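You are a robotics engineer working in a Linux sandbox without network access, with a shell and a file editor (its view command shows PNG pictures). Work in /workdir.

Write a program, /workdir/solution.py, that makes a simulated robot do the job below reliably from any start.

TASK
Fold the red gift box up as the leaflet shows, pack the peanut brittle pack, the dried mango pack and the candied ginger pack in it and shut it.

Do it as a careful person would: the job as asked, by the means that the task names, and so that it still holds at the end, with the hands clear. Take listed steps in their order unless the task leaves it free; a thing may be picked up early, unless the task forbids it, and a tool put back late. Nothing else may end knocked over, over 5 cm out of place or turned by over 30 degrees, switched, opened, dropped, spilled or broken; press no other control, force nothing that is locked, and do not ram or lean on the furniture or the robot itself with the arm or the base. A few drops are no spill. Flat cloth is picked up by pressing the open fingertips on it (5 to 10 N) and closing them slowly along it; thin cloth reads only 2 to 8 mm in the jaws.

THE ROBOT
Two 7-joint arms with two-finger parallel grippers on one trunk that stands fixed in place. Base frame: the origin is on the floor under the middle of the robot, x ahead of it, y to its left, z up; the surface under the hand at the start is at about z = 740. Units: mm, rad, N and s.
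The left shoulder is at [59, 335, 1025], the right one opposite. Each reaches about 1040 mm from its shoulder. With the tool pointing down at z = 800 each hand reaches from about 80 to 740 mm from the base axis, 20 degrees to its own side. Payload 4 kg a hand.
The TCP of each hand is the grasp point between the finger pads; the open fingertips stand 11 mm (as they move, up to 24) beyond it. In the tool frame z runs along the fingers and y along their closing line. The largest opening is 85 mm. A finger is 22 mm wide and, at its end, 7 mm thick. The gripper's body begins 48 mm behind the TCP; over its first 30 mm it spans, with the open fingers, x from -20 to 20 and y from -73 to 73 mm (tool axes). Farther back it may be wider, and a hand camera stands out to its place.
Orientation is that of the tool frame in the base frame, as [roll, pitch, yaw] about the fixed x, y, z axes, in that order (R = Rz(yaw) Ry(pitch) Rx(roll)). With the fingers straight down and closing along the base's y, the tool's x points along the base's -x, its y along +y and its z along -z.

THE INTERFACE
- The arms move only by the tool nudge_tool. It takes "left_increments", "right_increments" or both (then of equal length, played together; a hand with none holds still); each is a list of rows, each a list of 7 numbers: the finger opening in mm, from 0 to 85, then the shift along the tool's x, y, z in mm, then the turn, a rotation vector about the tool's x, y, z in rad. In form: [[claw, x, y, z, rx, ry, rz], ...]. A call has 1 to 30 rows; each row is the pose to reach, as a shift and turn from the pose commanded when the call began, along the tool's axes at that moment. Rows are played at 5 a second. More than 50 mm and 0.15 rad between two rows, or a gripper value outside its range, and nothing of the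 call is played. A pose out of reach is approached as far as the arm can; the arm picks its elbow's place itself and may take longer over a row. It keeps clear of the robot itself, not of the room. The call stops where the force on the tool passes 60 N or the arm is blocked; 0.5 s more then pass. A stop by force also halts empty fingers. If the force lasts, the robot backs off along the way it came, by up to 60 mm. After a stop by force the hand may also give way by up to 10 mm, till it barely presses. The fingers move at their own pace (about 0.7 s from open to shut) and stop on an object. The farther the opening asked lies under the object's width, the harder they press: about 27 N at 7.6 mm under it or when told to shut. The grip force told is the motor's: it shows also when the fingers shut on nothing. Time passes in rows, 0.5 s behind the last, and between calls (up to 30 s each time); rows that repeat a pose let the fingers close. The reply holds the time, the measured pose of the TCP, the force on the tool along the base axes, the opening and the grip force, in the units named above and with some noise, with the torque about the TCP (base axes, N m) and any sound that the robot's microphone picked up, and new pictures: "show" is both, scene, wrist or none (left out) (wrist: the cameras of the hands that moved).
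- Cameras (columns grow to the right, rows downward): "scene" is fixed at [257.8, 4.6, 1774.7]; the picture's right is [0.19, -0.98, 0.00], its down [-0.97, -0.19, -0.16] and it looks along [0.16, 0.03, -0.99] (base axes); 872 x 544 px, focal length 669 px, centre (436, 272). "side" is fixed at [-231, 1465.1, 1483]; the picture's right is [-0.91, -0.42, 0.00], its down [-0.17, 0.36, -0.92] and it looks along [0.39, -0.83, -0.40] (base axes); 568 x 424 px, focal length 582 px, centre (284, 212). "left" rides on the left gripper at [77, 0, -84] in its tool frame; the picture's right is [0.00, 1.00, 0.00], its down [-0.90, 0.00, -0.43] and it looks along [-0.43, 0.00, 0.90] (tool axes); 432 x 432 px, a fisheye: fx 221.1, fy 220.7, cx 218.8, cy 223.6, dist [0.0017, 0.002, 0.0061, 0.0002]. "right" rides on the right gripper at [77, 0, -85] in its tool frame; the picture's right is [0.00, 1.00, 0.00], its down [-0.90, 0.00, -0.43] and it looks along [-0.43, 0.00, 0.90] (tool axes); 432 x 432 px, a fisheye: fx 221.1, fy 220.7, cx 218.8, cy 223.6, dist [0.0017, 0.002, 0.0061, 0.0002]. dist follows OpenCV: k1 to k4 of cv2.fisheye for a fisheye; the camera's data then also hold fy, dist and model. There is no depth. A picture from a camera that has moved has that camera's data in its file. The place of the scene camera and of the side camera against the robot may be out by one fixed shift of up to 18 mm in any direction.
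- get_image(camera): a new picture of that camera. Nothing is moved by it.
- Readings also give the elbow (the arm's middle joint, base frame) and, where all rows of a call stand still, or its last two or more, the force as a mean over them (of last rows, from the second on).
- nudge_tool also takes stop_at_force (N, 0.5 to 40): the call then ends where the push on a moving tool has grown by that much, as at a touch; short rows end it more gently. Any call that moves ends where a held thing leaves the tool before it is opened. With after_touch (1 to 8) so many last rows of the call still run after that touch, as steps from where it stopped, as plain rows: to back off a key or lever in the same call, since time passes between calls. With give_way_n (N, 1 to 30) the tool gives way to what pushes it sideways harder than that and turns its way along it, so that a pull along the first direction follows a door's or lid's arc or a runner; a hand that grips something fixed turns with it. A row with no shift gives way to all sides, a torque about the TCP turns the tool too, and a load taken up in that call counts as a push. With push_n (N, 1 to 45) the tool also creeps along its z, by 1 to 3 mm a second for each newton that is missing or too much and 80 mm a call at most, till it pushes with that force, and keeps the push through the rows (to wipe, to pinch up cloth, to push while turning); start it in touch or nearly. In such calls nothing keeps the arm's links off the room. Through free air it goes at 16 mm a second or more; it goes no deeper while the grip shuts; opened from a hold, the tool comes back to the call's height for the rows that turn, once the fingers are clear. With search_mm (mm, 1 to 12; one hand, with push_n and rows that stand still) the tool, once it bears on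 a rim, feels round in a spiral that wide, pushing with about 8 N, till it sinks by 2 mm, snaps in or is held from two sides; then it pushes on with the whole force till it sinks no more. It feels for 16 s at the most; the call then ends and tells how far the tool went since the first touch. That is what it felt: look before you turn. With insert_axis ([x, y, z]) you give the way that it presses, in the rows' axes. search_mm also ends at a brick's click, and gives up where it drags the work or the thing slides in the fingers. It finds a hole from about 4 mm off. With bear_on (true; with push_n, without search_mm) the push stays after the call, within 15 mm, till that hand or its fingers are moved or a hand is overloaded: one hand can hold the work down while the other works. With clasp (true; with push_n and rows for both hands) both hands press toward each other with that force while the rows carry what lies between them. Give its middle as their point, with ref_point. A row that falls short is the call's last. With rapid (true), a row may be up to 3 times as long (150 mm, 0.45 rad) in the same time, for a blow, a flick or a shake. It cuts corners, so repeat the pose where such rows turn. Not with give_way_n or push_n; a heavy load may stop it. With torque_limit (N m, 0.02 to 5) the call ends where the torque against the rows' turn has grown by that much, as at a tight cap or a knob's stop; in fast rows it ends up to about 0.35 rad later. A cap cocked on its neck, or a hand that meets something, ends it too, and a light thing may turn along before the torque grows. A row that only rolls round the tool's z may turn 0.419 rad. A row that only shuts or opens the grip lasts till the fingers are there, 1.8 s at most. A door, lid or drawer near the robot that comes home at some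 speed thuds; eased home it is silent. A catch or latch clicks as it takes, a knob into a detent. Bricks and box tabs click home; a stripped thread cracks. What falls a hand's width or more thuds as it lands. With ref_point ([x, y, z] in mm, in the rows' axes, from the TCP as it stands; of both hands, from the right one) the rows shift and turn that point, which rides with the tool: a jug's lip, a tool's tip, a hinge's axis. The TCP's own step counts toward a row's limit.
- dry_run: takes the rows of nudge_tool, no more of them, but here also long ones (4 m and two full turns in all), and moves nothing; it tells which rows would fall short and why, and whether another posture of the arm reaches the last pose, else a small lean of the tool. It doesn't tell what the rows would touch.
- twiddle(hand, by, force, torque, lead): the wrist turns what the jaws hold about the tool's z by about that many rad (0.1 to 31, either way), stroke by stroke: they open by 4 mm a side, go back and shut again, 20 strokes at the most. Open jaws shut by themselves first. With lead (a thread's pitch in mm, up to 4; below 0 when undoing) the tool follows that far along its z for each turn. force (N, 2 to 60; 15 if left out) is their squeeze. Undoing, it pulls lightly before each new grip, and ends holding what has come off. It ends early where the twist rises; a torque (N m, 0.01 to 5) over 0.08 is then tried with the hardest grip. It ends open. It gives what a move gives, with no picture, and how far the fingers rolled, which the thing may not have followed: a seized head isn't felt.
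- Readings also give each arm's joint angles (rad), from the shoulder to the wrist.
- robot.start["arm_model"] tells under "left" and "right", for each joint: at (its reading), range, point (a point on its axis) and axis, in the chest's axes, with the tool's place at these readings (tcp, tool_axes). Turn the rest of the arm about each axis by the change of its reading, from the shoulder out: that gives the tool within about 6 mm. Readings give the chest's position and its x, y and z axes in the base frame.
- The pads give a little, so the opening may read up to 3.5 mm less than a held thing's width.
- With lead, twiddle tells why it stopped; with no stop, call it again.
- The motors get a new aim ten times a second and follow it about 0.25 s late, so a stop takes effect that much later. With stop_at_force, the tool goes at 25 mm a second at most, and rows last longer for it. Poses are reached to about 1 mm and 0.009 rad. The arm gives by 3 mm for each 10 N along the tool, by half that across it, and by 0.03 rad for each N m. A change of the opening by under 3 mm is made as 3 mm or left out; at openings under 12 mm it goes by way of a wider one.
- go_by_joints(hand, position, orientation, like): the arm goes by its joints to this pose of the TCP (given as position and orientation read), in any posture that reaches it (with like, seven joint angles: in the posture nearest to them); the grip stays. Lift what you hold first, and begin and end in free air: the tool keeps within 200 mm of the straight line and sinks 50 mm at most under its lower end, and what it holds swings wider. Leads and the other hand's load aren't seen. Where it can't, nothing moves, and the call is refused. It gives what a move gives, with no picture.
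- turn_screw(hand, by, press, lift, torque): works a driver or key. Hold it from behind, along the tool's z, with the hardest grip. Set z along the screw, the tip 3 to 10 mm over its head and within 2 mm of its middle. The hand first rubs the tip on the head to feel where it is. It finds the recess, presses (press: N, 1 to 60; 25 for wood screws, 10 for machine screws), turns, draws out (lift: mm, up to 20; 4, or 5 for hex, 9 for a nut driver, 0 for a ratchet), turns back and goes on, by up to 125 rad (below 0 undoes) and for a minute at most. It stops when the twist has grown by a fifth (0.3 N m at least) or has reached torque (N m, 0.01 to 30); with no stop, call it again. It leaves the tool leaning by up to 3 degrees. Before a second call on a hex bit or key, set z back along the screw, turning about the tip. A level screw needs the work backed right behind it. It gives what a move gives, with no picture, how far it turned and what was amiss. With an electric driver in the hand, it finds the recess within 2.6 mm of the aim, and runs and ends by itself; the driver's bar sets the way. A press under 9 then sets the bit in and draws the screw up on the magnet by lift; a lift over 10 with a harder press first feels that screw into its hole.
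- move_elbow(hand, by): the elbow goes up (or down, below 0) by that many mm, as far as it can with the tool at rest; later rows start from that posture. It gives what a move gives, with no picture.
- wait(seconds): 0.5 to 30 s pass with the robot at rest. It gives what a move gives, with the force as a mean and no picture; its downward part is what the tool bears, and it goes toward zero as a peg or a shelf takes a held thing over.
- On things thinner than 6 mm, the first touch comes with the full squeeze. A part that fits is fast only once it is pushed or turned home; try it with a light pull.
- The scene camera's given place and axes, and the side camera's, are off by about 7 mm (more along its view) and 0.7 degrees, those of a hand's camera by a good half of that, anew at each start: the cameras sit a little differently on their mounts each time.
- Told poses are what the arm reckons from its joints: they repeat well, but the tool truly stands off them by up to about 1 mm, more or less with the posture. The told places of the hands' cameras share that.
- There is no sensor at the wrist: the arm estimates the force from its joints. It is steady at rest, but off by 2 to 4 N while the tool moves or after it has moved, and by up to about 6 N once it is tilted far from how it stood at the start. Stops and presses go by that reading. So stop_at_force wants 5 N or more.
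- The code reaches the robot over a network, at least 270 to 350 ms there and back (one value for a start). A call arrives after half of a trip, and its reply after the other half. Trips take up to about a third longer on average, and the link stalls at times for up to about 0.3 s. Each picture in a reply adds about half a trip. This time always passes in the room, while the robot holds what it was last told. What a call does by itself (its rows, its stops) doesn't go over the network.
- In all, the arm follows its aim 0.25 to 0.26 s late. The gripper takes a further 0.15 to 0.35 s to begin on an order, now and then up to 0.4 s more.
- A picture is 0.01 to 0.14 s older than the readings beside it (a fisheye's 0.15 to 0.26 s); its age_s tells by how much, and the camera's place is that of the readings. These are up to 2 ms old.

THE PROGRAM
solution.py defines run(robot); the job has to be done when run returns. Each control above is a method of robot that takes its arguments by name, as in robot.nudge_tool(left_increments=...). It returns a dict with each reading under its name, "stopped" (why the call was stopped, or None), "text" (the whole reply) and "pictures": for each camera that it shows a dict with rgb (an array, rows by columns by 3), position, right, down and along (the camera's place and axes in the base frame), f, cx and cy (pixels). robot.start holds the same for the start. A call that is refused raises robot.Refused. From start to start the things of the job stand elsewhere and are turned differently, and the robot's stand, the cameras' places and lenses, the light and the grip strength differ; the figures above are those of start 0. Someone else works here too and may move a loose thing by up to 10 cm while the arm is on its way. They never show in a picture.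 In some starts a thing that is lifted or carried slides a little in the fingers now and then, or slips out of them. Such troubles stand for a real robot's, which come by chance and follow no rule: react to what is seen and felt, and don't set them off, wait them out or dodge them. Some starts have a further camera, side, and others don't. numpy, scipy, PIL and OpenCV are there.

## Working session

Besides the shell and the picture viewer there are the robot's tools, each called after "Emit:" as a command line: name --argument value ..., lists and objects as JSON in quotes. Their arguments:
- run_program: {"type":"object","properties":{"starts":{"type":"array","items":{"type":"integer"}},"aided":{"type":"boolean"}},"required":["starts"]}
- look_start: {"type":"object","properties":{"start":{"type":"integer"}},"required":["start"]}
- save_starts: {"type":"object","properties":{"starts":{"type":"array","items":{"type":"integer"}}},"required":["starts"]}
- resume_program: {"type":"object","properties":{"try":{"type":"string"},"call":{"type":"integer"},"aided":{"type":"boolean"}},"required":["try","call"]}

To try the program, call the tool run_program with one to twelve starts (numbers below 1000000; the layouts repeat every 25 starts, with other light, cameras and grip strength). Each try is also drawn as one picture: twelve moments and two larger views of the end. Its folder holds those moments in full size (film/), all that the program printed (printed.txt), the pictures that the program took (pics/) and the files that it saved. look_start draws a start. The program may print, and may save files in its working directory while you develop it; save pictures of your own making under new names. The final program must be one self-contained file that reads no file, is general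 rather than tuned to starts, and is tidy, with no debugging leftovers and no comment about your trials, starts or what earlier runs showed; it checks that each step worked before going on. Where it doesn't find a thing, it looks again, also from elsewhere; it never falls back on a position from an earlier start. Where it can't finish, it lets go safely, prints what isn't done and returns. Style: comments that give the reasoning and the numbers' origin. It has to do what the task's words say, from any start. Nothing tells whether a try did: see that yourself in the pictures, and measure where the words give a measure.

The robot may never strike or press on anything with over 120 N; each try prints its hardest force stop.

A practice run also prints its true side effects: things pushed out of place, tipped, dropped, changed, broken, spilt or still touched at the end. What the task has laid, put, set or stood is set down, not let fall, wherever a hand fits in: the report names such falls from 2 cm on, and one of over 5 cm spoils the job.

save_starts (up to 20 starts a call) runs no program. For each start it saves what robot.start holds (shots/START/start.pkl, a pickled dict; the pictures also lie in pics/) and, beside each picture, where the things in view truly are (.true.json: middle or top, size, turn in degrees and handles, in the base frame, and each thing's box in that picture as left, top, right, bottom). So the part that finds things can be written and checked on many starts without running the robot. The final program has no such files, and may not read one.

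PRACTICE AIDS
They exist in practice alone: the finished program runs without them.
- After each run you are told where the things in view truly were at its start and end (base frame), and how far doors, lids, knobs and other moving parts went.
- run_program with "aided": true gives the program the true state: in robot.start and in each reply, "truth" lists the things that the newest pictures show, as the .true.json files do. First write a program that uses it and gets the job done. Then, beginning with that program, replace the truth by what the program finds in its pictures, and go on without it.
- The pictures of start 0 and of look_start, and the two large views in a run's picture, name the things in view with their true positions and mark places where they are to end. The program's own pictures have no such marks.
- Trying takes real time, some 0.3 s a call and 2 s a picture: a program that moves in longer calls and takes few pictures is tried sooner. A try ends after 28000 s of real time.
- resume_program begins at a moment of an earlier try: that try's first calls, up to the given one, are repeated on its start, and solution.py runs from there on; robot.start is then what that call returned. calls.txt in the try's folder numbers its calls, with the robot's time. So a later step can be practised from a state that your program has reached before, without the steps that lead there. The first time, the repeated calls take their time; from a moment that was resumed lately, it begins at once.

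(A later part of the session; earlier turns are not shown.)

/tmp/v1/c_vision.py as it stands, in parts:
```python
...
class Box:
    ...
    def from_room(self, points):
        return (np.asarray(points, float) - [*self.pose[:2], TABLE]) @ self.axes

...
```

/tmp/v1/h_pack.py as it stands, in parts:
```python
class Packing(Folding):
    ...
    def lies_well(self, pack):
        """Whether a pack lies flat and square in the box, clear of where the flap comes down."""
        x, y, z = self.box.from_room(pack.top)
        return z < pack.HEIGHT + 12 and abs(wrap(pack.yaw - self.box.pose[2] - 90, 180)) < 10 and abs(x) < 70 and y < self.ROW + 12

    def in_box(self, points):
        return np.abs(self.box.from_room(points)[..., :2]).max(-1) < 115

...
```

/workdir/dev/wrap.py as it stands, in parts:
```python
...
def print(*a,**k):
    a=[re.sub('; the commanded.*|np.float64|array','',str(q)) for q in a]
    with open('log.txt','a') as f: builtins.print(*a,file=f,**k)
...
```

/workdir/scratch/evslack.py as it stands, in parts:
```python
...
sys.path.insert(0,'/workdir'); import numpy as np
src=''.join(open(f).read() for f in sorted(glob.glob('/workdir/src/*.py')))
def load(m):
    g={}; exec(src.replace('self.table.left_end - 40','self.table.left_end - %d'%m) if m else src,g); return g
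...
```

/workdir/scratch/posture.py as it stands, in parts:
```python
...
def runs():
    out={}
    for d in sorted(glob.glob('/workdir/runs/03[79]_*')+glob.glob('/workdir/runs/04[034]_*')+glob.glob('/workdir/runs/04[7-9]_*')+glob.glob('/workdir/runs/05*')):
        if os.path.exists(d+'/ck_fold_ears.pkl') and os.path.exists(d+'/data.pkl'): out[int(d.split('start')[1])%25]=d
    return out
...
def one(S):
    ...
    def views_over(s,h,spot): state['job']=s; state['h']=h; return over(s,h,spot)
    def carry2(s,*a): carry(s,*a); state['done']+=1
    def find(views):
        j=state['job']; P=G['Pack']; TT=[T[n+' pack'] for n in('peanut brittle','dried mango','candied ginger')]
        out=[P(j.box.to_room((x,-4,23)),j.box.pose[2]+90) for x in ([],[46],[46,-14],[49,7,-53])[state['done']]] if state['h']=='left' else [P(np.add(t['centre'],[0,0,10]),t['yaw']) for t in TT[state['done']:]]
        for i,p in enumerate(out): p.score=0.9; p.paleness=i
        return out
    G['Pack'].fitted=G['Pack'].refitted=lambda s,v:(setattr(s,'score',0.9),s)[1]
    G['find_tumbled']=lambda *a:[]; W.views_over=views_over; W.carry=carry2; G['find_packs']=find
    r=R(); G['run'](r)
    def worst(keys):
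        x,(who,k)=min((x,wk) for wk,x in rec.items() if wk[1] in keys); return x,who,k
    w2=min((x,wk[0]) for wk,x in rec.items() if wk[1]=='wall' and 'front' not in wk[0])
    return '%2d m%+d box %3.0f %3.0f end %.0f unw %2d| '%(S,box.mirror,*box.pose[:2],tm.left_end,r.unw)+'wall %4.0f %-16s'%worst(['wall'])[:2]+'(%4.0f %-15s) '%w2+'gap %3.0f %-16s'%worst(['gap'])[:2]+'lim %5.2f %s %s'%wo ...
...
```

View /workdir/runs/048_start5/film.png

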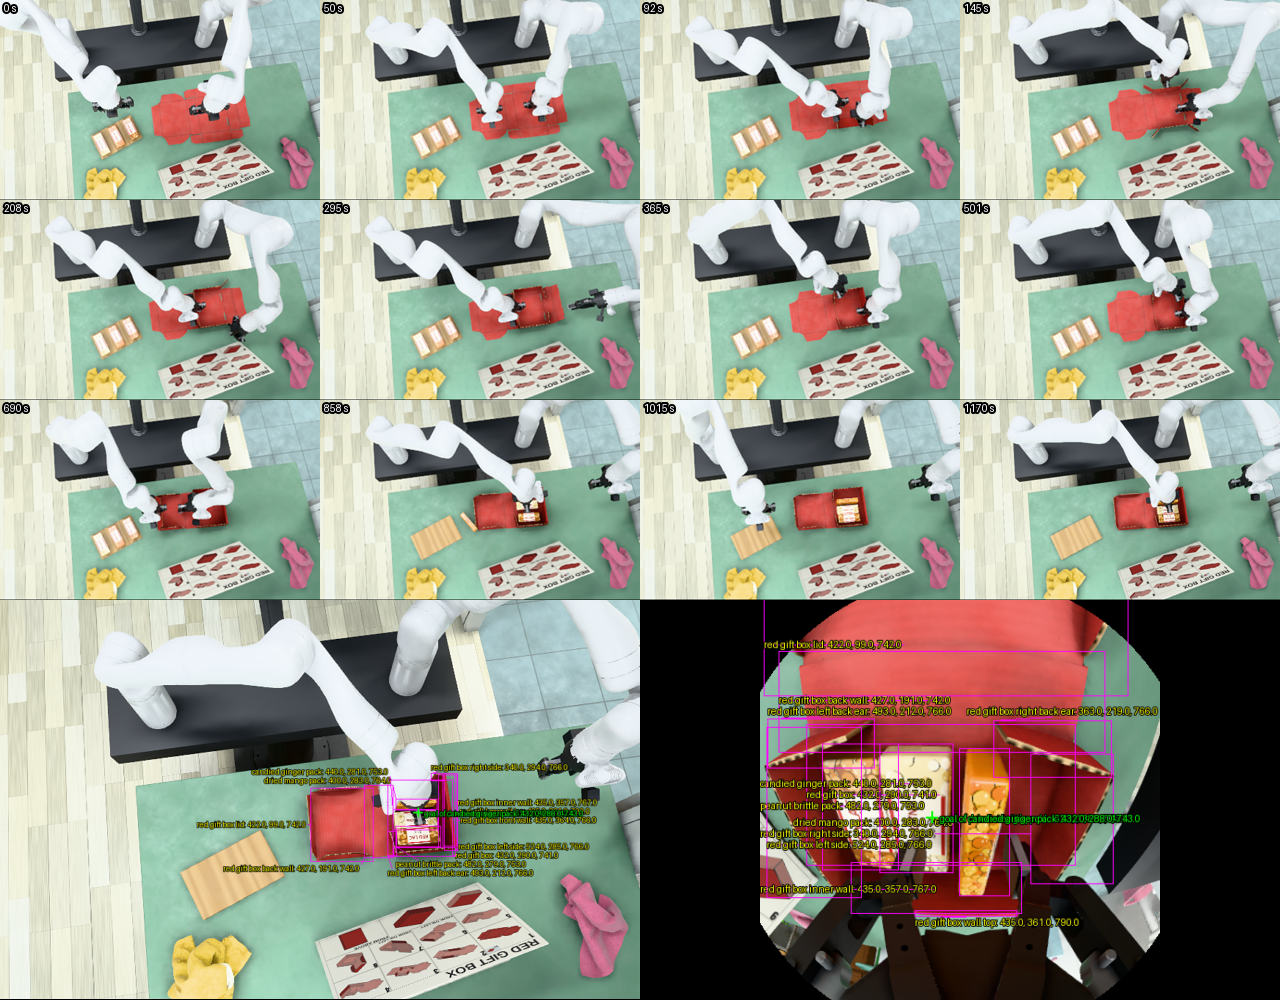

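```bash
cd /workdir && cat > scratch/evin.py <<'E'
"""in-box recognition on the saved left-hand view pairs: evin.py run-glob"""
import sys,glob,pickle,numpy as np,cv2
np.set_printoptions(precision=0,suppress=True)
G={}; exec(''.join(l for f in sorted(glob.glob('/workdir/src/*.py')) for l in open(f) if not l.rstrip().endswith('# DEV')),G)
for d in sorted(glob.glob('/workdir/runs/'+sys.argv[1])):
    D=pickle.load(open(d+'/data.pkl','rb')); P=D['pics']
    for a,b in zip(P,P[1:]):
        if a['cam']==b['cam']=='left' and 1<b['n']-a['n']<5:
            L=[l for l in D['looks'] if l['n']==b['n']]
            if not L: continue
            j=G['Job'].__new__(G['Job']); j.box=G['Box'](*L[0]['pose'],L[0]['mirror'],L[0]['angles'])
            V=[G['View']({**p['pic'],'rgb':cv2.imdecode(p['pic']['rgb'],1)},D['mounts']['left']) for p in (a,b)]
            lab=[p for p in G['find_packs'](V) if j.in_box(p.top)]; good=[p for p in lab if j.lies_well(p)]
            odd=G['find_tumbled'](V,j.in_box,good); f=lambda ps:[(type(p).__name__[:3],j.box.from_room(p.top),round(float(p.score),2)) for p in ps]
            T=[j.box.from_room(t['centre']) for t in b['truth'] if t['name'].endswith(' pack') and j.in_box(np.array(t['centre']))]
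            print(d[-11:],b['n'],str((f(lab),'odd',f(odd),'true',T)).replace('array','').replace('  ',' '),flush=True)
E
python3 scratch/evin.py '048_*' | cut -c1-260
```

```text
/048_start5 446 ([('Pac', ([48., -7., 21.]), 0.94)], 'odd', [], 'true', [([47., -6., 13.])])
/048_start5 481 ([('Pac', ([-14., -9., 22.]), 0.96), ('Pac', ([48., -8., 21.]), 0.94)], 'odd', [], 'true', [([48., -6., 13.]), ([-15., -8., 13.])])
/048_start5 519 ([('Pac', ([53., -8., 21.]), 0.92), ('Pac', ([10., -9., 21.]), 0.85)], 'odd', [('Ups', ([-23., -6., 43.]), 0.66)], 'true', [([51., -7., 13.]), ([-31., -8., 24.]), ([ 9., -8., 13.])])
/048_start5 532 ([('Pac', ([52., -8., 22.]), 0.92), ('Pac', ([10., -9., 21.]), 0.84)], 'odd', [('Ups', ([-24., -5., 41.]), 0.65)], 'true', [([51., -7., 13.]), ([-31., -8., 24.]), ([ 9., -8., 13.])])
/048_start5 545 ([('Pac', ([52., -8., 21.]), 0.92), ('Pac', ([ 9., -9., 21.]), 0.84)], 'odd', [('Ups', ([-23., -5., 44.]), 0.65)], 'true', [([50., -7., 13.]), ([-32., -8., 24.]), ([ 8., -8., 13.])])
/048_start5 560 ([('Pac', ([53., -8., 21.]), 0.92), ('Pac', ([10., -9., 21.]), 0.85)], 'odd', [('Ups', ([-22., -5., 43.]), 0.63)], 'true', [([51., -7., 13.]), ([-31., -8., 24.]), ([ 9., -7., 13.])])
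/048_start5 568 ([('Pac', ([52., -8., 22.]), 0.92), ('Pac', ([ 9., -9., 21.]), 0.84)], 'odd', [('Ups', ([-23., -5., 43.]), 0.63)], 'true', [([50., -7., 13.]), ([-32., -8., 24.]), ([ 8., -7., 13.])])
/048_start5 581 ([('Pac', ([53., -9., 21.]), 0.92), ('Pac', ([10., -9., 20.]), 0.85)], 'odd', [('Ups', ([-23., -5., 41.]), 0.64)], 'true', [([51., -7., 13.]), ([-31., -8., 24.]), ([ 9., -7., 13.])])
/048_start5 594 ([('Pac', ([53., -8., 21.]), 0.92), ('Pac', ([10., -9., 20.]), 0.85)], 'odd', [('Ups', ([-24., -5., 40.]), 0.66)], 'true', [([51., -7., 13.]), ([-31., -8., 24.]), ([ 9., -7., 13.])])
/048_start5 607 ([('Pac', ([53., -8., 22.]), 0.92), ('Pac', ([10., -9., 21.]), 0.85)], 'odd', [('Ups', ([-22., -5., 45.]), 0.65)], 'true', [([51., -7., 13.]), ([-31., -8., 24.]), ([ 9., -8., 13.])])
```

```bash
cd /workdir; ls; wc -l src/*.py; cat scratch/build.sh; cat dev/exp.py; ls runs | tail -20
```

```text
__pycache__
dev
pics
runs
scratch
shots
solution.py
src
start0
   37 src/a_head.py
   57 src/b_card.py
  158 src/c_vision.py
  204 src/d_packs.py
  143 src/e_arms.py
  230 src/f_job.py
  240 src/g_fold.py
  196 src/h_pack.py
  142 src/i_lid.py
 1407 total
#!/bin/bash
# usage: build.sh final | build.sh dev [until] [run step]
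cd /workdir
if [ "$1" = final ]; then cat src/*.py | grep -v "# DEV$" > solution.py
else R=None; [ -n "$3" ] && R="('$3','$4')"; { cat src/*.py; echo "UNTIL='$2'; RESUME=$R"; cat dev/wrap.py; } > solution.py; fi
python3 -c "import ast;ast.parse(open('solution.py').read())" && wc -l solution.py

def experiment(job):
    job.arms.robot.n=439
    for h in HANDS: job.arms.aim[h][3]=0; job.arms.aim[h]=job.arms.measured(h); job.arms.aim[h][6]=60
    print(job.arms.aim)
    return 'pack'
043_start8
044_start17
044_start18
044_start19
044_start23
044_start24
044_start25
044_start36
044_start47
045_start18
046_start18
047_start2
047_start20
047_start21
047_start38
047_start4
047_start41
047_start43
047_start48
048_start5
```

```bash
cd /workdir; cat src/d_packs.py
```

```text
def grid(xs, ys, z):
    return np.stack([*np.meshgrid(xs, ys, indexing='ij'), np.full((len(xs), len(ys)), z)], -1)


class TableMap:
    """How far each spot of the table is from its edges and from the things that stand on it."""
    CELL, XS, YS = 3, np.arange(100, 900, 3), np.arange(-700, 900, 3)

    def __init__(self, views, blank):
        cells = grid(self.XS, self.YS, TABLE)
        green = np.any([view.sample(view.green, cells) > 0.5 for view in views], axis=0).astype(np.uint8)
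        under = np.zeros_like(green)
        for face in blank.to_room(folded(blank.angles)):
            cv2.fillConvexPoly(under, self.index(face)[:, ::-1].copy(), 1)
        under = cv2.dilate(under, np.ones((5, 5)))
        _, parts = cv2.connectedComponents(cv2.morphologyEx(green | under, cv2.MORPH_OPEN, np.ones((5, 5))))
        free = parts == parts[tuple(self.index(blank.pose))]
        # The blank may overhang the near edge, so that edge is continued straight from where it shows.
        first = free.argmax(0)
        shows = free.any(0) & (under[first, np.arange(len(first))] == 0)
        line = least_squares(lambda p: np.polyval(p, self.YS[shows]) - self.XS[first[shows]],
                             [0, np.median(self.XS[first[shows]])], loss='cauchy', f_scale=3).x
        self.yaw = -np.degrees(np.arctan(line[0]))
        free &= cells[..., 0] > np.polyval(line, cells[..., 1]) - self.CELL / 2
        free = cv2.morphologyEx(free.astype(np.uint8), cv2.MORPH_CLOSE, np.ones((3, 3)))
        self.left_end = np.median([self.YS[np.nonzero(row)[0][-1]] for row in free if row.any()])
        inward, outward = (cv2.distanceTransform(m, cv2.DIST_L2, 5) for m in (free, 1 - free))
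        self.room = (inward - outward) * self.CELL

    def index(self, points):
        cell = np.round((points[..., :2] - [self.XS[0], self.YS[0]]) / self.CELL).astype(np.int32)
        return np.clip(cell, 0, [len(self.XS) - 1, len(self.YS) - 1]).astype(np.int32)

    def clearance(self, points):
        cell = self.index(points)
        return self.room[cell[..., 0], cell[..., 1]]


def within(values, half):
    """1 inside +-half and 0 outside, with an edge about as soft as the pictures' edges."""
    return np.clip((half - np.abs(values)) / 2.5 + 0.5, 0, 1)


class Pack:
    """A pack, known by its white label. top: the middle of its top face; axes: length, width, up."""
    LENGTH, WIDTH, HEIGHT = 105, 42, 20
    FACE = grid(np.arange(-58, 58.1, 2), np.arange(-26, 26.1, 1), 0)

    def __init__(self, top, yaw, tilt=(0, 0)):
        self.top, self.yaw, self.tilt = np.array(top, float), yaw, np.array(tilt, float)
        self.score = self.paleness = 0

    @property
    def axes(self):
        return turn(UP, self.yaw) @ turn([*self.tilt, 0], 1)

    @classmethod
    def outline(cls, points, eye):
        """Which points of the top's plane show the pack, its sides included, to an eye in the pack's frame."""
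        hits = [points + (points - eye) * depth / eye[2] for depth in np.linspace(0, cls.HEIGHT, 5)]
        return np.max([within(hit[..., 0], cls.LENGTH / 2) * within(hit[..., 1], cls.WIDTH / 2) for hit in hits], axis=0)

    @classmethod
    def parts(cls, points, eye=np.array([0, 0, 1e6])):
        """The wrapper, the label (55 long) and its two red stripes."""
        label = within(points[..., 0], 27.5) * within(points[..., 1], cls.WIDTH / 2)
        return cls.outline(points, eye), label, label * within(np.abs(points[..., 1]) - 17.3, 1.6)

    def image(self, view):
        return view.rgb

    def explain(self, view):
        """The colours of the ground and of each part that match the view best, and what they leave over."""
        axes = self.axes
        seen = view.sample(self.image(view), self.FACE @ axes.T + self.top).reshape(self.FACE[..., 0].size, -1)
        parts = [part.ravel() for part in self.parts(self.FACE, (view.picture['position'] - self.top) @ axes)]
        parts = np.array([np.ones(len(seen)), *parts]).T
        steps = np.linalg.lstsq(parts, seen, rcond=None)[0]
        grain = 6 * np.sqrt(seen.size)                # so that a plain area counts as unexplained
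        left_over = np.r_[(seen - parts @ steps).ravel(), grain]
        return steps.cumsum(0), left_over / np.hypot(np.linalg.norm(seen - seen.mean(0)), grain)

    def misfit(self, views):
        return np.concatenate([self.explain(view)[1] for view in views])

    def looks_right(self, views):
        ground, wrapper, label, stripes = np.log(np.maximum(self.explain(views[-1])[0], 0) + 8)
        self.paleness = wrapper[1] - label[1]
        white = np.ptp(label) < 0.45 and label[0] > label[1] - 0.11 and label[2] > ground[2] + 0.15
        yellow = wrapper[0] - wrapper[2] > label[0] - label[2] and wrapper[0] > label[0] - 0.6
        return white and yellow and stripes[0] - stripes[1] > label[0] - label[1] + 0.04 and stripes[0] > label[0] - 0.6

    def fitted(self, views):
        """A copy that matches the views best. Its score is the correlation, or 0 if the colours are wrong."""
        def moved(change):
            change = change - 10                      # counting from 10 gives the solver a scale
            return type(self)(self.top + change[:3], self.yaw + change[3], self.tilt + change[4:])

        def residuals(change):
            # Most packs lie flat, so a tilt has to be borne out by the pictures.
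            return np.r_[moved(change).misfit(views), 0.015 * moved(change).tilt]

        pack = moved(least_squares(residuals, np.full(6, 10.0), diff_step=0.04, ftol=1e-3, max_nfev=25).x)
        if pack.looks_right(views):
            pack.score = np.sqrt(max(1 - (pack.misfit(views) ** 2).sum() / len(views), 0))
        return pack

    def refitted(self, views):
        """A stripe can be matched to the wrong edge, which spoils the height. So the fit is begun anew along
        the last view's line of sight: on the table, on the board (8 thick) and on another pack."""
        sight = self.top - views[-1].picture['position']
        guesses = [type(self)(self.top + sight * (TABLE + self.HEIGHT + rise - self.top[2]) / sight[2], self.yaw)
                   for rise in (2, 8, 25)]
        return max((guess.fitted(views) for guess in [self, *guesses]), key=lambda pack: pack.score)


class UpsideDown(Pack):
    """A pack that has slipped and fallen so that it shows no label. It is known by its outline."""
    FACE = grid(np.arange(-64, 64.1, 2), np.arange(-40, 40.1, 2), 0)

    @classmethod
    def parts(cls, points, eye):
        return [cls.outline(points, eye)]

    def image(self, view):
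        return cv2.blur(view.wrapper * np.float32(255), (3, 3))

    def looks_right(self, views):
        return all(self.explain(view)[0][1] > 180 for view in views)


class OnEdge(UpsideDown):
    """A pack that has fallen on one of its long sides. So it still fits under the lid."""
    WIDTH, HEIGHT = 20, 42


def find_packs(views):
    """All packs that the last view shows; the other views serve to tell how high they lie."""
    view, cell = views[-1], 2.0
    below = on_plane(view, np.array([[0, -0.2, 0.98]]), TABLE)[0]
    span = min(1.3 * (view.picture['position'][2] - TABLE), 360)
    cells = grid(*(np.arange(c - span, c + span, cell) for c in below[:2]), TABLE + 26)
    plan = view.sample(view.rgb[..., 2], cells)       # the labels stand out most in blue
    patch = grid(*[np.arange(-56, 57, cell)] * 2, 0)
    yaws, scores = np.arange(-90, 90, 7.5), []
    for yaw in yaws:
        points = patch @ turn(UP, yaw)
        mask = ((np.abs(points[..., 0]) < 50) & (np.abs(points[..., 1]) < 28)).astype(np.float32)
        wanted = np.tensordot([0.45, 0.55, -0.45], Pack.parts(points), 1).astype(np.float32)
        wanted = mask * (wanted - wanted[mask > 0].mean())
        mean, square, product = (cv2.filter2D(image, -1, kernel / mask.sum()) for image, kernel in
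                                 ((plan, mask), (plan ** 2, mask), (plan, wanted / wanted[mask > 0].std())))
        scores.append(product / np.sqrt(np.maximum(square - mean ** 2, 0) + 100))     # 100: ignore plain areas
    best, which, packs = np.max(scores, axis=0), np.argmax(scores, axis=0), []
    for _ in range(8):
        at = np.unravel_index(best.argmax(), best.shape)
        if best[at] < 0.45:
            break
        best[np.linalg.norm(cells - cells[at], axis=2) < 30] = 0
        # Along the line of sight the pack may lie on the table, on the board or on another pack.
        sight, yaw = cells[at] - view.picture['position'], yaws[which[at]]
        guesses = [Pack(cells[at] + sight * rise / sight[2] + turn(UP, yaw) @ [shift, 0, 0], yaw)
                   for rise in range(-6, 37, 6) for shift in (-20, 0, 20)]
        pack = min(guesses, key=lambda guess: (guess.misfit(views) ** 2).sum()).fitted(views)
        if pack.score > 0.45:
            pack = pack.refitted(views)
        if pack.score > 0.6 and 10 < pack.top[2] - TABLE < 90:
            packs.append(pack)
    kept = []
    for pack in sorted(packs, key=lambda pack: -pack.score):
        if not any((np.abs((pack.top - other.top) @ other.axes) < [70, 32, 16]).all() for other in kept):
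            kept.append(pack)                         # two packs cannot take up the same room
    return kept


def find_tumbled(views, allowed, known):
    """A pack without a label, in a list of one or none. allowed(points): where it may be; known: the other packs."""
    below = on_plane(views[-1], np.array([[0, -0.2, 0.98]]), TABLE)[0]
    cells = grid(*(np.arange(c - 250, c + 250, 2.0) for c in below[:2]), TABLE + 15)
    plan = np.min([view.sample(view.wrapper, cells) for view in views], axis=0) * allowed(cells)
    for pack in known:
        plan *= (np.abs((cells - pack.top) @ pack.axes)[..., :2] > [Pack.LENGTH / 2 + 6, Pack.WIDTH / 2 + 6]).any(-1)
    # Opening by 14 mm takes away the card's cut edges.
    count, parts, stats, _ = cv2.connectedComponentsWithStats(
        cv2.morphologyEx((plan > 0.5).astype(np.uint8), cv2.MORPH_OPEN, np.ones((7, 7))))
    fits = []
    for part in range(1, count):
        points = cells[parts == part][:, :2]
        if 250 < len(points) < 2000:                  # at 4 mm2 a cell, its faces cover 525 and 1100
            length = np.linalg.svd(points - points.mean(0), full_matrices=False)[2][0]
            fits += [kind([*points.mean(0), TABLE + kind.HEIGHT + 2], np.degrees(np.arctan2(*length[::-1]))).fitted(views)
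                     for kind in (OnEdge, UpsideDown)]
    fits = [fit for fit in fits if fit.score > 0.6 and -8 < fit.top[2] - fit.HEIGHT - TABLE < 32]
    return sorted(fits, key=lambda fit: -fit.score)[:1]


def find_board(*views):
    """The middle of the packs as they lie together on their board, or None. Look-alikes stand alone."""
    packs = find_packs(views)
    groups = [[other for other in packs if np.linalg.norm(other.top - pack.top) < 175
               and abs(wrap(other.yaw - pack.yaw, 180)) < 25] for pack in packs]
    group = max(groups, key=lambda group: sum(pack.score for pack in group), default=[])
    return np.mean([pack.top for pack in group], axis=0) if len(group) > 1 else None
```

```bash
cd /workdir; cat src/a_head.py src/b_card.py src/c_vision.py
```

```text
"""Folds the red gift box, packs the three packs into it and shuts it. Units: mm, N, degrees."""
import re
from contextlib import suppress

import cv2
import numpy as np
from scipy.optimize import least_squares
from scipy.spatial.transform import Rotation

HANDS = ('left', 'right')
TABLE = 740.0                     # height of the table top
UP = np.array([0.0, 0.0, 1.0])


class Upset(Exception):
    """A move was stopped or things are not as they were seen: look again and begin the step anew."""


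class Failed(Exception):
    """A step did not work, even when it was tried again."""


def sin(angle):
    return np.sin(np.radians(angle))


def cos(angle):
    return np.cos(np.radians(angle))


def turn(axis, angle):
    return Rotation.from_rotvec(np.radians(angle) * np.asarray(axis, float)).as_matrix()


def wrap(angle, period=360):
    return (angle + period / 2) % period - period / 2


# ---------------------------------------------------------------------------- the card
# Box frame: origin on the table under the middle of the base, x away from the robot, y toward
# the front wall (the lid lies at -y). The sizes are measured on the flat blank; it is 3 thick
# and bends about its mid-plane.
SKIN = 1.5


def both_halves(half):
    """Outline of a panel that is symmetric in x, from its corners at x > 0."""
    return half + [(-x, y) for x, y in half[::-1]]


# name: parent, a point of its crease, the direction in which it lies from there, convex outline
PANELS = {
    'base': (None, None, None, both_halves([(91.5, -74.1), (91.5, 74.1)])),
    'front wall': ('base', (0, 74.1), (0, 1), both_halves([(92.5, 74.1), (92.5, 122.2)])),
    'wall top': ('front wall', (0, 122.2), (0, 1), both_halves([(88.5, 122.2), (88.5, 129.2)])),
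    'inner wall': ('wall top', (0, 129.2), (0, 1), both_halves([(88.5, 129.2), (85.5, 175.5)])),
    'back wall': ('base', (0, -74.1), (0, -1), both_halves([(92.5, -122.2), (92.5, -74.1)])),
    'lid': ('back wall', (0, -122.2), (0, -1), both_halves([(87.5, -260.1), (87.5, -122.2)])),
    'flap': ('lid', (0, -260.1), (0, -1), both_halves([(70, -299), (82, -260.1)])),
}
ENDS = {1: 'far', -1: 'near'}
for _sx, _end in ENDS.items():
    for _name, _parent, _hinge, _out, _outline in (
            ('side', 'base', (91.5, 0), (1, 0), [(91.5, -70.8), (139.7, -70.8), (139.7, 70.8), (91.5, 70.8)]),
            ('front ear', _end + ' side', (0, 70.8), (0, 1),
             [(94.5, 70.8), (137.5, 70.8), (137.5, 111), (127, 131), (94.5, 131)]),
            ('back ear', _end + ' side', (0, -70.8), (0, -1),
             [(94.5, -126), (127, -126), (137.5, -106), (137.5, -70.8), (94.5, -70.8)]),
            ('wing', 'lid', (87, 0), (1, 0),
             [(87, -252), (127, -238), (127, -172), (120, -155), (110, -140), (100, -131), (87, -128)])):
        PANELS[_end + ' ' + _name] = (_parent, (_sx * _hinge[0], _hinge[1]), (_sx * _out[0], _out[1]),
                                      [(_sx * x, y) for x, y in _outline])
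CREASES = [name for name in PANELS if name != 'base']
# Extra corners along the last edge give every outline seven, so that all fit into one array.
OUTLINES = {name: np.r_[p[3][:-1], np.linspace(p[3][-1], p[3][0], 8 - len(p[3]), endpoint=False)]
            for name, p in PANELS.items()}


def folded(angles):
    """Corners of both faces of every panel in the box frame, with the creases at these angles."""
    place, faces = {None: (np.eye(3), np.zeros(3))}, []
    for name, (parent, hinge, out, _) in PANELS.items():
        rotation, shift = place[parent]
        if parent:
            x, y = out
            c, s = cos(angles[name]) - 1, sin(angles[name])
            bend = np.array([[1 + c * x * x, 0, -s * x], [0, 1 + c * y * y, -s * y], [s * x, s * y, 1 + c]])
            pivot = np.array([*hinge, SKIN])
            rotation, shift = rotation @ bend, shift + rotation @ (pivot - bend @ pivot)
        place[name] = rotation, shift
        flat = OUTLINES[name] @ rotation[:, :2].T + shift
        faces += [flat, flat + 2 * SKIN * rotation[:, 2]]
    return np.array(faces)


# ---------------------------------------------------------------------------- seeing
class View:
    """A hand camera's picture, sorted into red card and green table."""

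    def __init__(self, picture, mount):
        self.picture, self.mount = picture, mount      # mount: the camera's error, shared by its views
        self.rgb = picture['rgb'].astype(np.float32)
        # The cameras darken the darks; with 60 added, colour ratios are about the same in light and shade.
        r, g, b = np.moveaxis(cv2.GaussianBlur(self.rgb, (0, 0), 0.7) + 60, 2, 0)
        warm, blue = np.log(r / g), np.log(b / g)
        # The card has warm 0.45 to 0.85 and blue -0.2 to 0; the limits on blue shut out pink and orange things.
        self.red = (warm > 0.35) & (blue > -0.27) & (blue < 0.03)
        self.green = (warm < -0.06) & (blue < -0.03)
        if self.green.any():      # under a colour cast grey things pass too, but most of it is table
            self.green &= np.hypot(warm - np.median(warm[self.green]), blue - np.median(blue[self.green])) < 0.08
        # The card's cut edges are brown.
        self.card = (cv2.dilate(self.red.astype(np.uint8), np.ones((13, 13))) > 0) & (warm > 0.05) & (blue < 0.03)
        # Whatever else is bright, and white to orange, may be a pack.
        self.wrapper = cv2.medianBlur(((warm > -0.04) & (r > 160) & ~self.red).astype(np.uint8), 5)
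        self.edge = self.rays(self.edge_pixels(r - g))
        self.inside, self.outside = (self.rays(self.samples(mask)) for mask in (self.red, self.green))

    def edge_pixels(self, signal):
        """Where card meets table: halfway between the two colours as they are close by."""
        middle, both = 0, True
        for mask in (self.card, self.green):
            core = cv2.erode(mask.astype(np.float32), np.ones((3, 3)))
            weight = cv2.blur(core, (9, 9))
            middle = middle + cv2.blur(signal * core, (9, 9)) / np.maximum(weight, 1e-3) / 2
            both = both & (weight > 0.1)
        level = np.where(both, signal - middle, np.nan)
        found = []
        for step, a, b in (((1, 0), level[:, :-1], level[:, 1:]), ((0, 1), level[:-1], level[1:])):
            v, u = np.nonzero(a * b < 0)
            found.append(np.c_[u, v] + np.outer(a[v, u] / (a[v, u] - b[v, u]), step))
        found = np.concatenate(found)
        return found[::len(found) // 400 + 1]

    @staticmethod
    def samples(mask, step=12):
        v, u = np.nonzero(cv2.erode(mask.astype(np.uint8), np.ones((7, 7)))[::step, ::step])
        return np.c_[u, v] * float(step)

    def distort(self, angle):
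        return angle * np.polyval([*self.picture['dist'][::-1], 1], angle ** 2)

    def rays(self, pixels):
        p = self.picture
        xy = (pixels - [p['cx'], p['cy']]) / [p['f'], p['fy']]
        radius, table = np.linalg.norm(xy, axis=1) + 1e-9, np.linspace(0, 1.6, 400)
        angle = np.interp(radius, self.distort(table), table)
        return np.c_[xy * (np.sin(angle) / radius)[:, None], np.cos(angle)]

    def to_camera(self, points):
        p = self.picture
        told = (points - p['position']) @ np.array([p['right'], p['down'], p['along']]).T
        return (told - self.mount[:3]) @ turn(self.mount[3:], 1)

    def pixels(self, points):
        p, c = self.picture, self.to_camera(points)
        radius = np.hypot(c[..., 0], c[..., 1]) + 1e-9
        scale = self.distort(np.arctan2(radius, c[..., 2])) / radius
        return c[..., :2] * scale[..., None] * [p['f'], p['fy']] + [p['cx'], p['cy']]

    def sample(self, image, points):
        """What image (as large as the picture) holds at a grid of points in the room."""
        return cv2.remap(image.astype(np.float32), self.pixels(points).astype(np.float32), None, cv2.INTER_LINEAR)

    def off_outline(self, faces, rays):
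        """How many pixels each ray passes outside (+) or inside (-) the outline of these faces."""
        corners = self.to_camera(faces)
        normals = np.cross(corners, np.roll(corners, -1, axis=1))
        normals /= np.linalg.norm(normals, axis=2, keepdims=True) + 1e-9
        normals *= -np.sign((normals[:, :1] * corners.mean(1, keepdims=True)).sum(2, keepdims=True))
        return (normals @ rays.T).max(1).min(0) * self.picture['f']

    def misfit(self, faces):
        """Edges must lie on the outline, red inside it and green outside."""
        off = self.off_outline(faces, np.concatenate([self.edge, self.inside, self.outside]))
        edge, red, green = np.split(off, np.cumsum([len(self.edge), len(self.inside)]))
        return np.r_[edge, np.maximum(red, 0), np.minimum(green, 0)]


class Box:
    """Where the box stands and how far each crease is bent."""

    def __init__(self, x, y, yaw, mirror=1, angles=None):
        # The blank is symmetric, so one with its lid to the left is taken as the mirror image.
        self.pose, self.mirror = np.array([x, y, yaw], float), mirror
        self.angles = dict(angles or dict.fromkeys(CREASES, 0.0))

    def copy(self):
        return Box(*self.pose, self.mirror, self.angles)

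    @property
    def axes(self):
        return turn(UP, self.pose[2]) * [1, self.mirror, 1]

    def to_room(self, points):
        return np.asarray(points, float) @ self.axes.T + [*self.pose[:2], TABLE]

    def from_room(self, points):
        return (np.asarray(points, float) - [*self.pose[:2], TABLE]) @ self.axes

    def misfit(self, views):
        faces = self.to_room(folded(self.angles))
        return np.concatenate([view.misfit(faces) for view in views])

    def cost(self, views):
        """Mean misfit, of which a wholly wrong sample gives 1."""
        return np.minimum(self.misfit(views) ** 2 / 9, 1).mean()

    def fitted(self, views, creases=(), mounts=(), scales=(8, 2, 0.7)):
        """A copy moved to match the views. The named creases and the given camera mounts are fitted too."""
        box = self.copy()
        first = np.concatenate([self.pose, [self.angles[c] for c in creases], np.zeros(6 * len(mounts))])
        # How far each value may be off beforehand; it only matters for what the views leave open.
        spread = np.concatenate([[5, 5, 3], [8] * len(creases), [1.5, 1.5, 1.5, 0.15, 0.15, 0.15] * len(mounts)])

        def residuals(change, scale):
            values = first + change * spread
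            box.pose = values[:3]
            box.angles.update(zip(creases, values[3:]))
            for mount, error in zip(mounts, values[3 + len(creases):].reshape(-1, 6)):
                mount[:] = error
            off = box.misfit(views)
            # Cauchy weights: stray red (the leaflet's drawings) and stray edges count for little.
            return np.r_[np.sign(off) * scale * np.sqrt(np.log1p((off / scale) ** 2)), change - 1]

        first, change = first - spread, np.ones(len(first))      # counting from 1 gives the solver a scale
        for scale in scales:
            change = least_squares(residuals, change, args=(scale,), method='lm', ftol=1e-3, diff_step=1e-3).x
        residuals(change, 1)
        return box


def on_plane(view, rays, height):
    """Where rays meet a level plane; those that point upward are left out."""
    origin = view.to_camera(np.zeros(3))
    axes = view.to_camera(np.eye(3)) - origin
    eye, directions = -axes @ origin, rays @ axes.T
    directions = directions[directions[:, 2] < -0.2]
    return eye + directions * ((height - eye[2]) / directions[:, 2:])


def search_box(views, guesses):
    """The best fit to be had from these guesses, each laid over the red that the views show."""
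    seen = np.concatenate([on_plane(view, view.edge, TABLE) for view in views])
    if len(seen) < 50:
        return None
    tries = []
    for guess in guesses:
        box = guess.copy()
        box.pose[:2] += seen[:, :2].mean(0) - box.to_room(folded(box.angles)).mean((0, 1))[:2]
        tries.append(box.fitted(views, scales=(20, 5)))
    return min(tries, key=lambda box: box.cost(views)).fitted(views)
```

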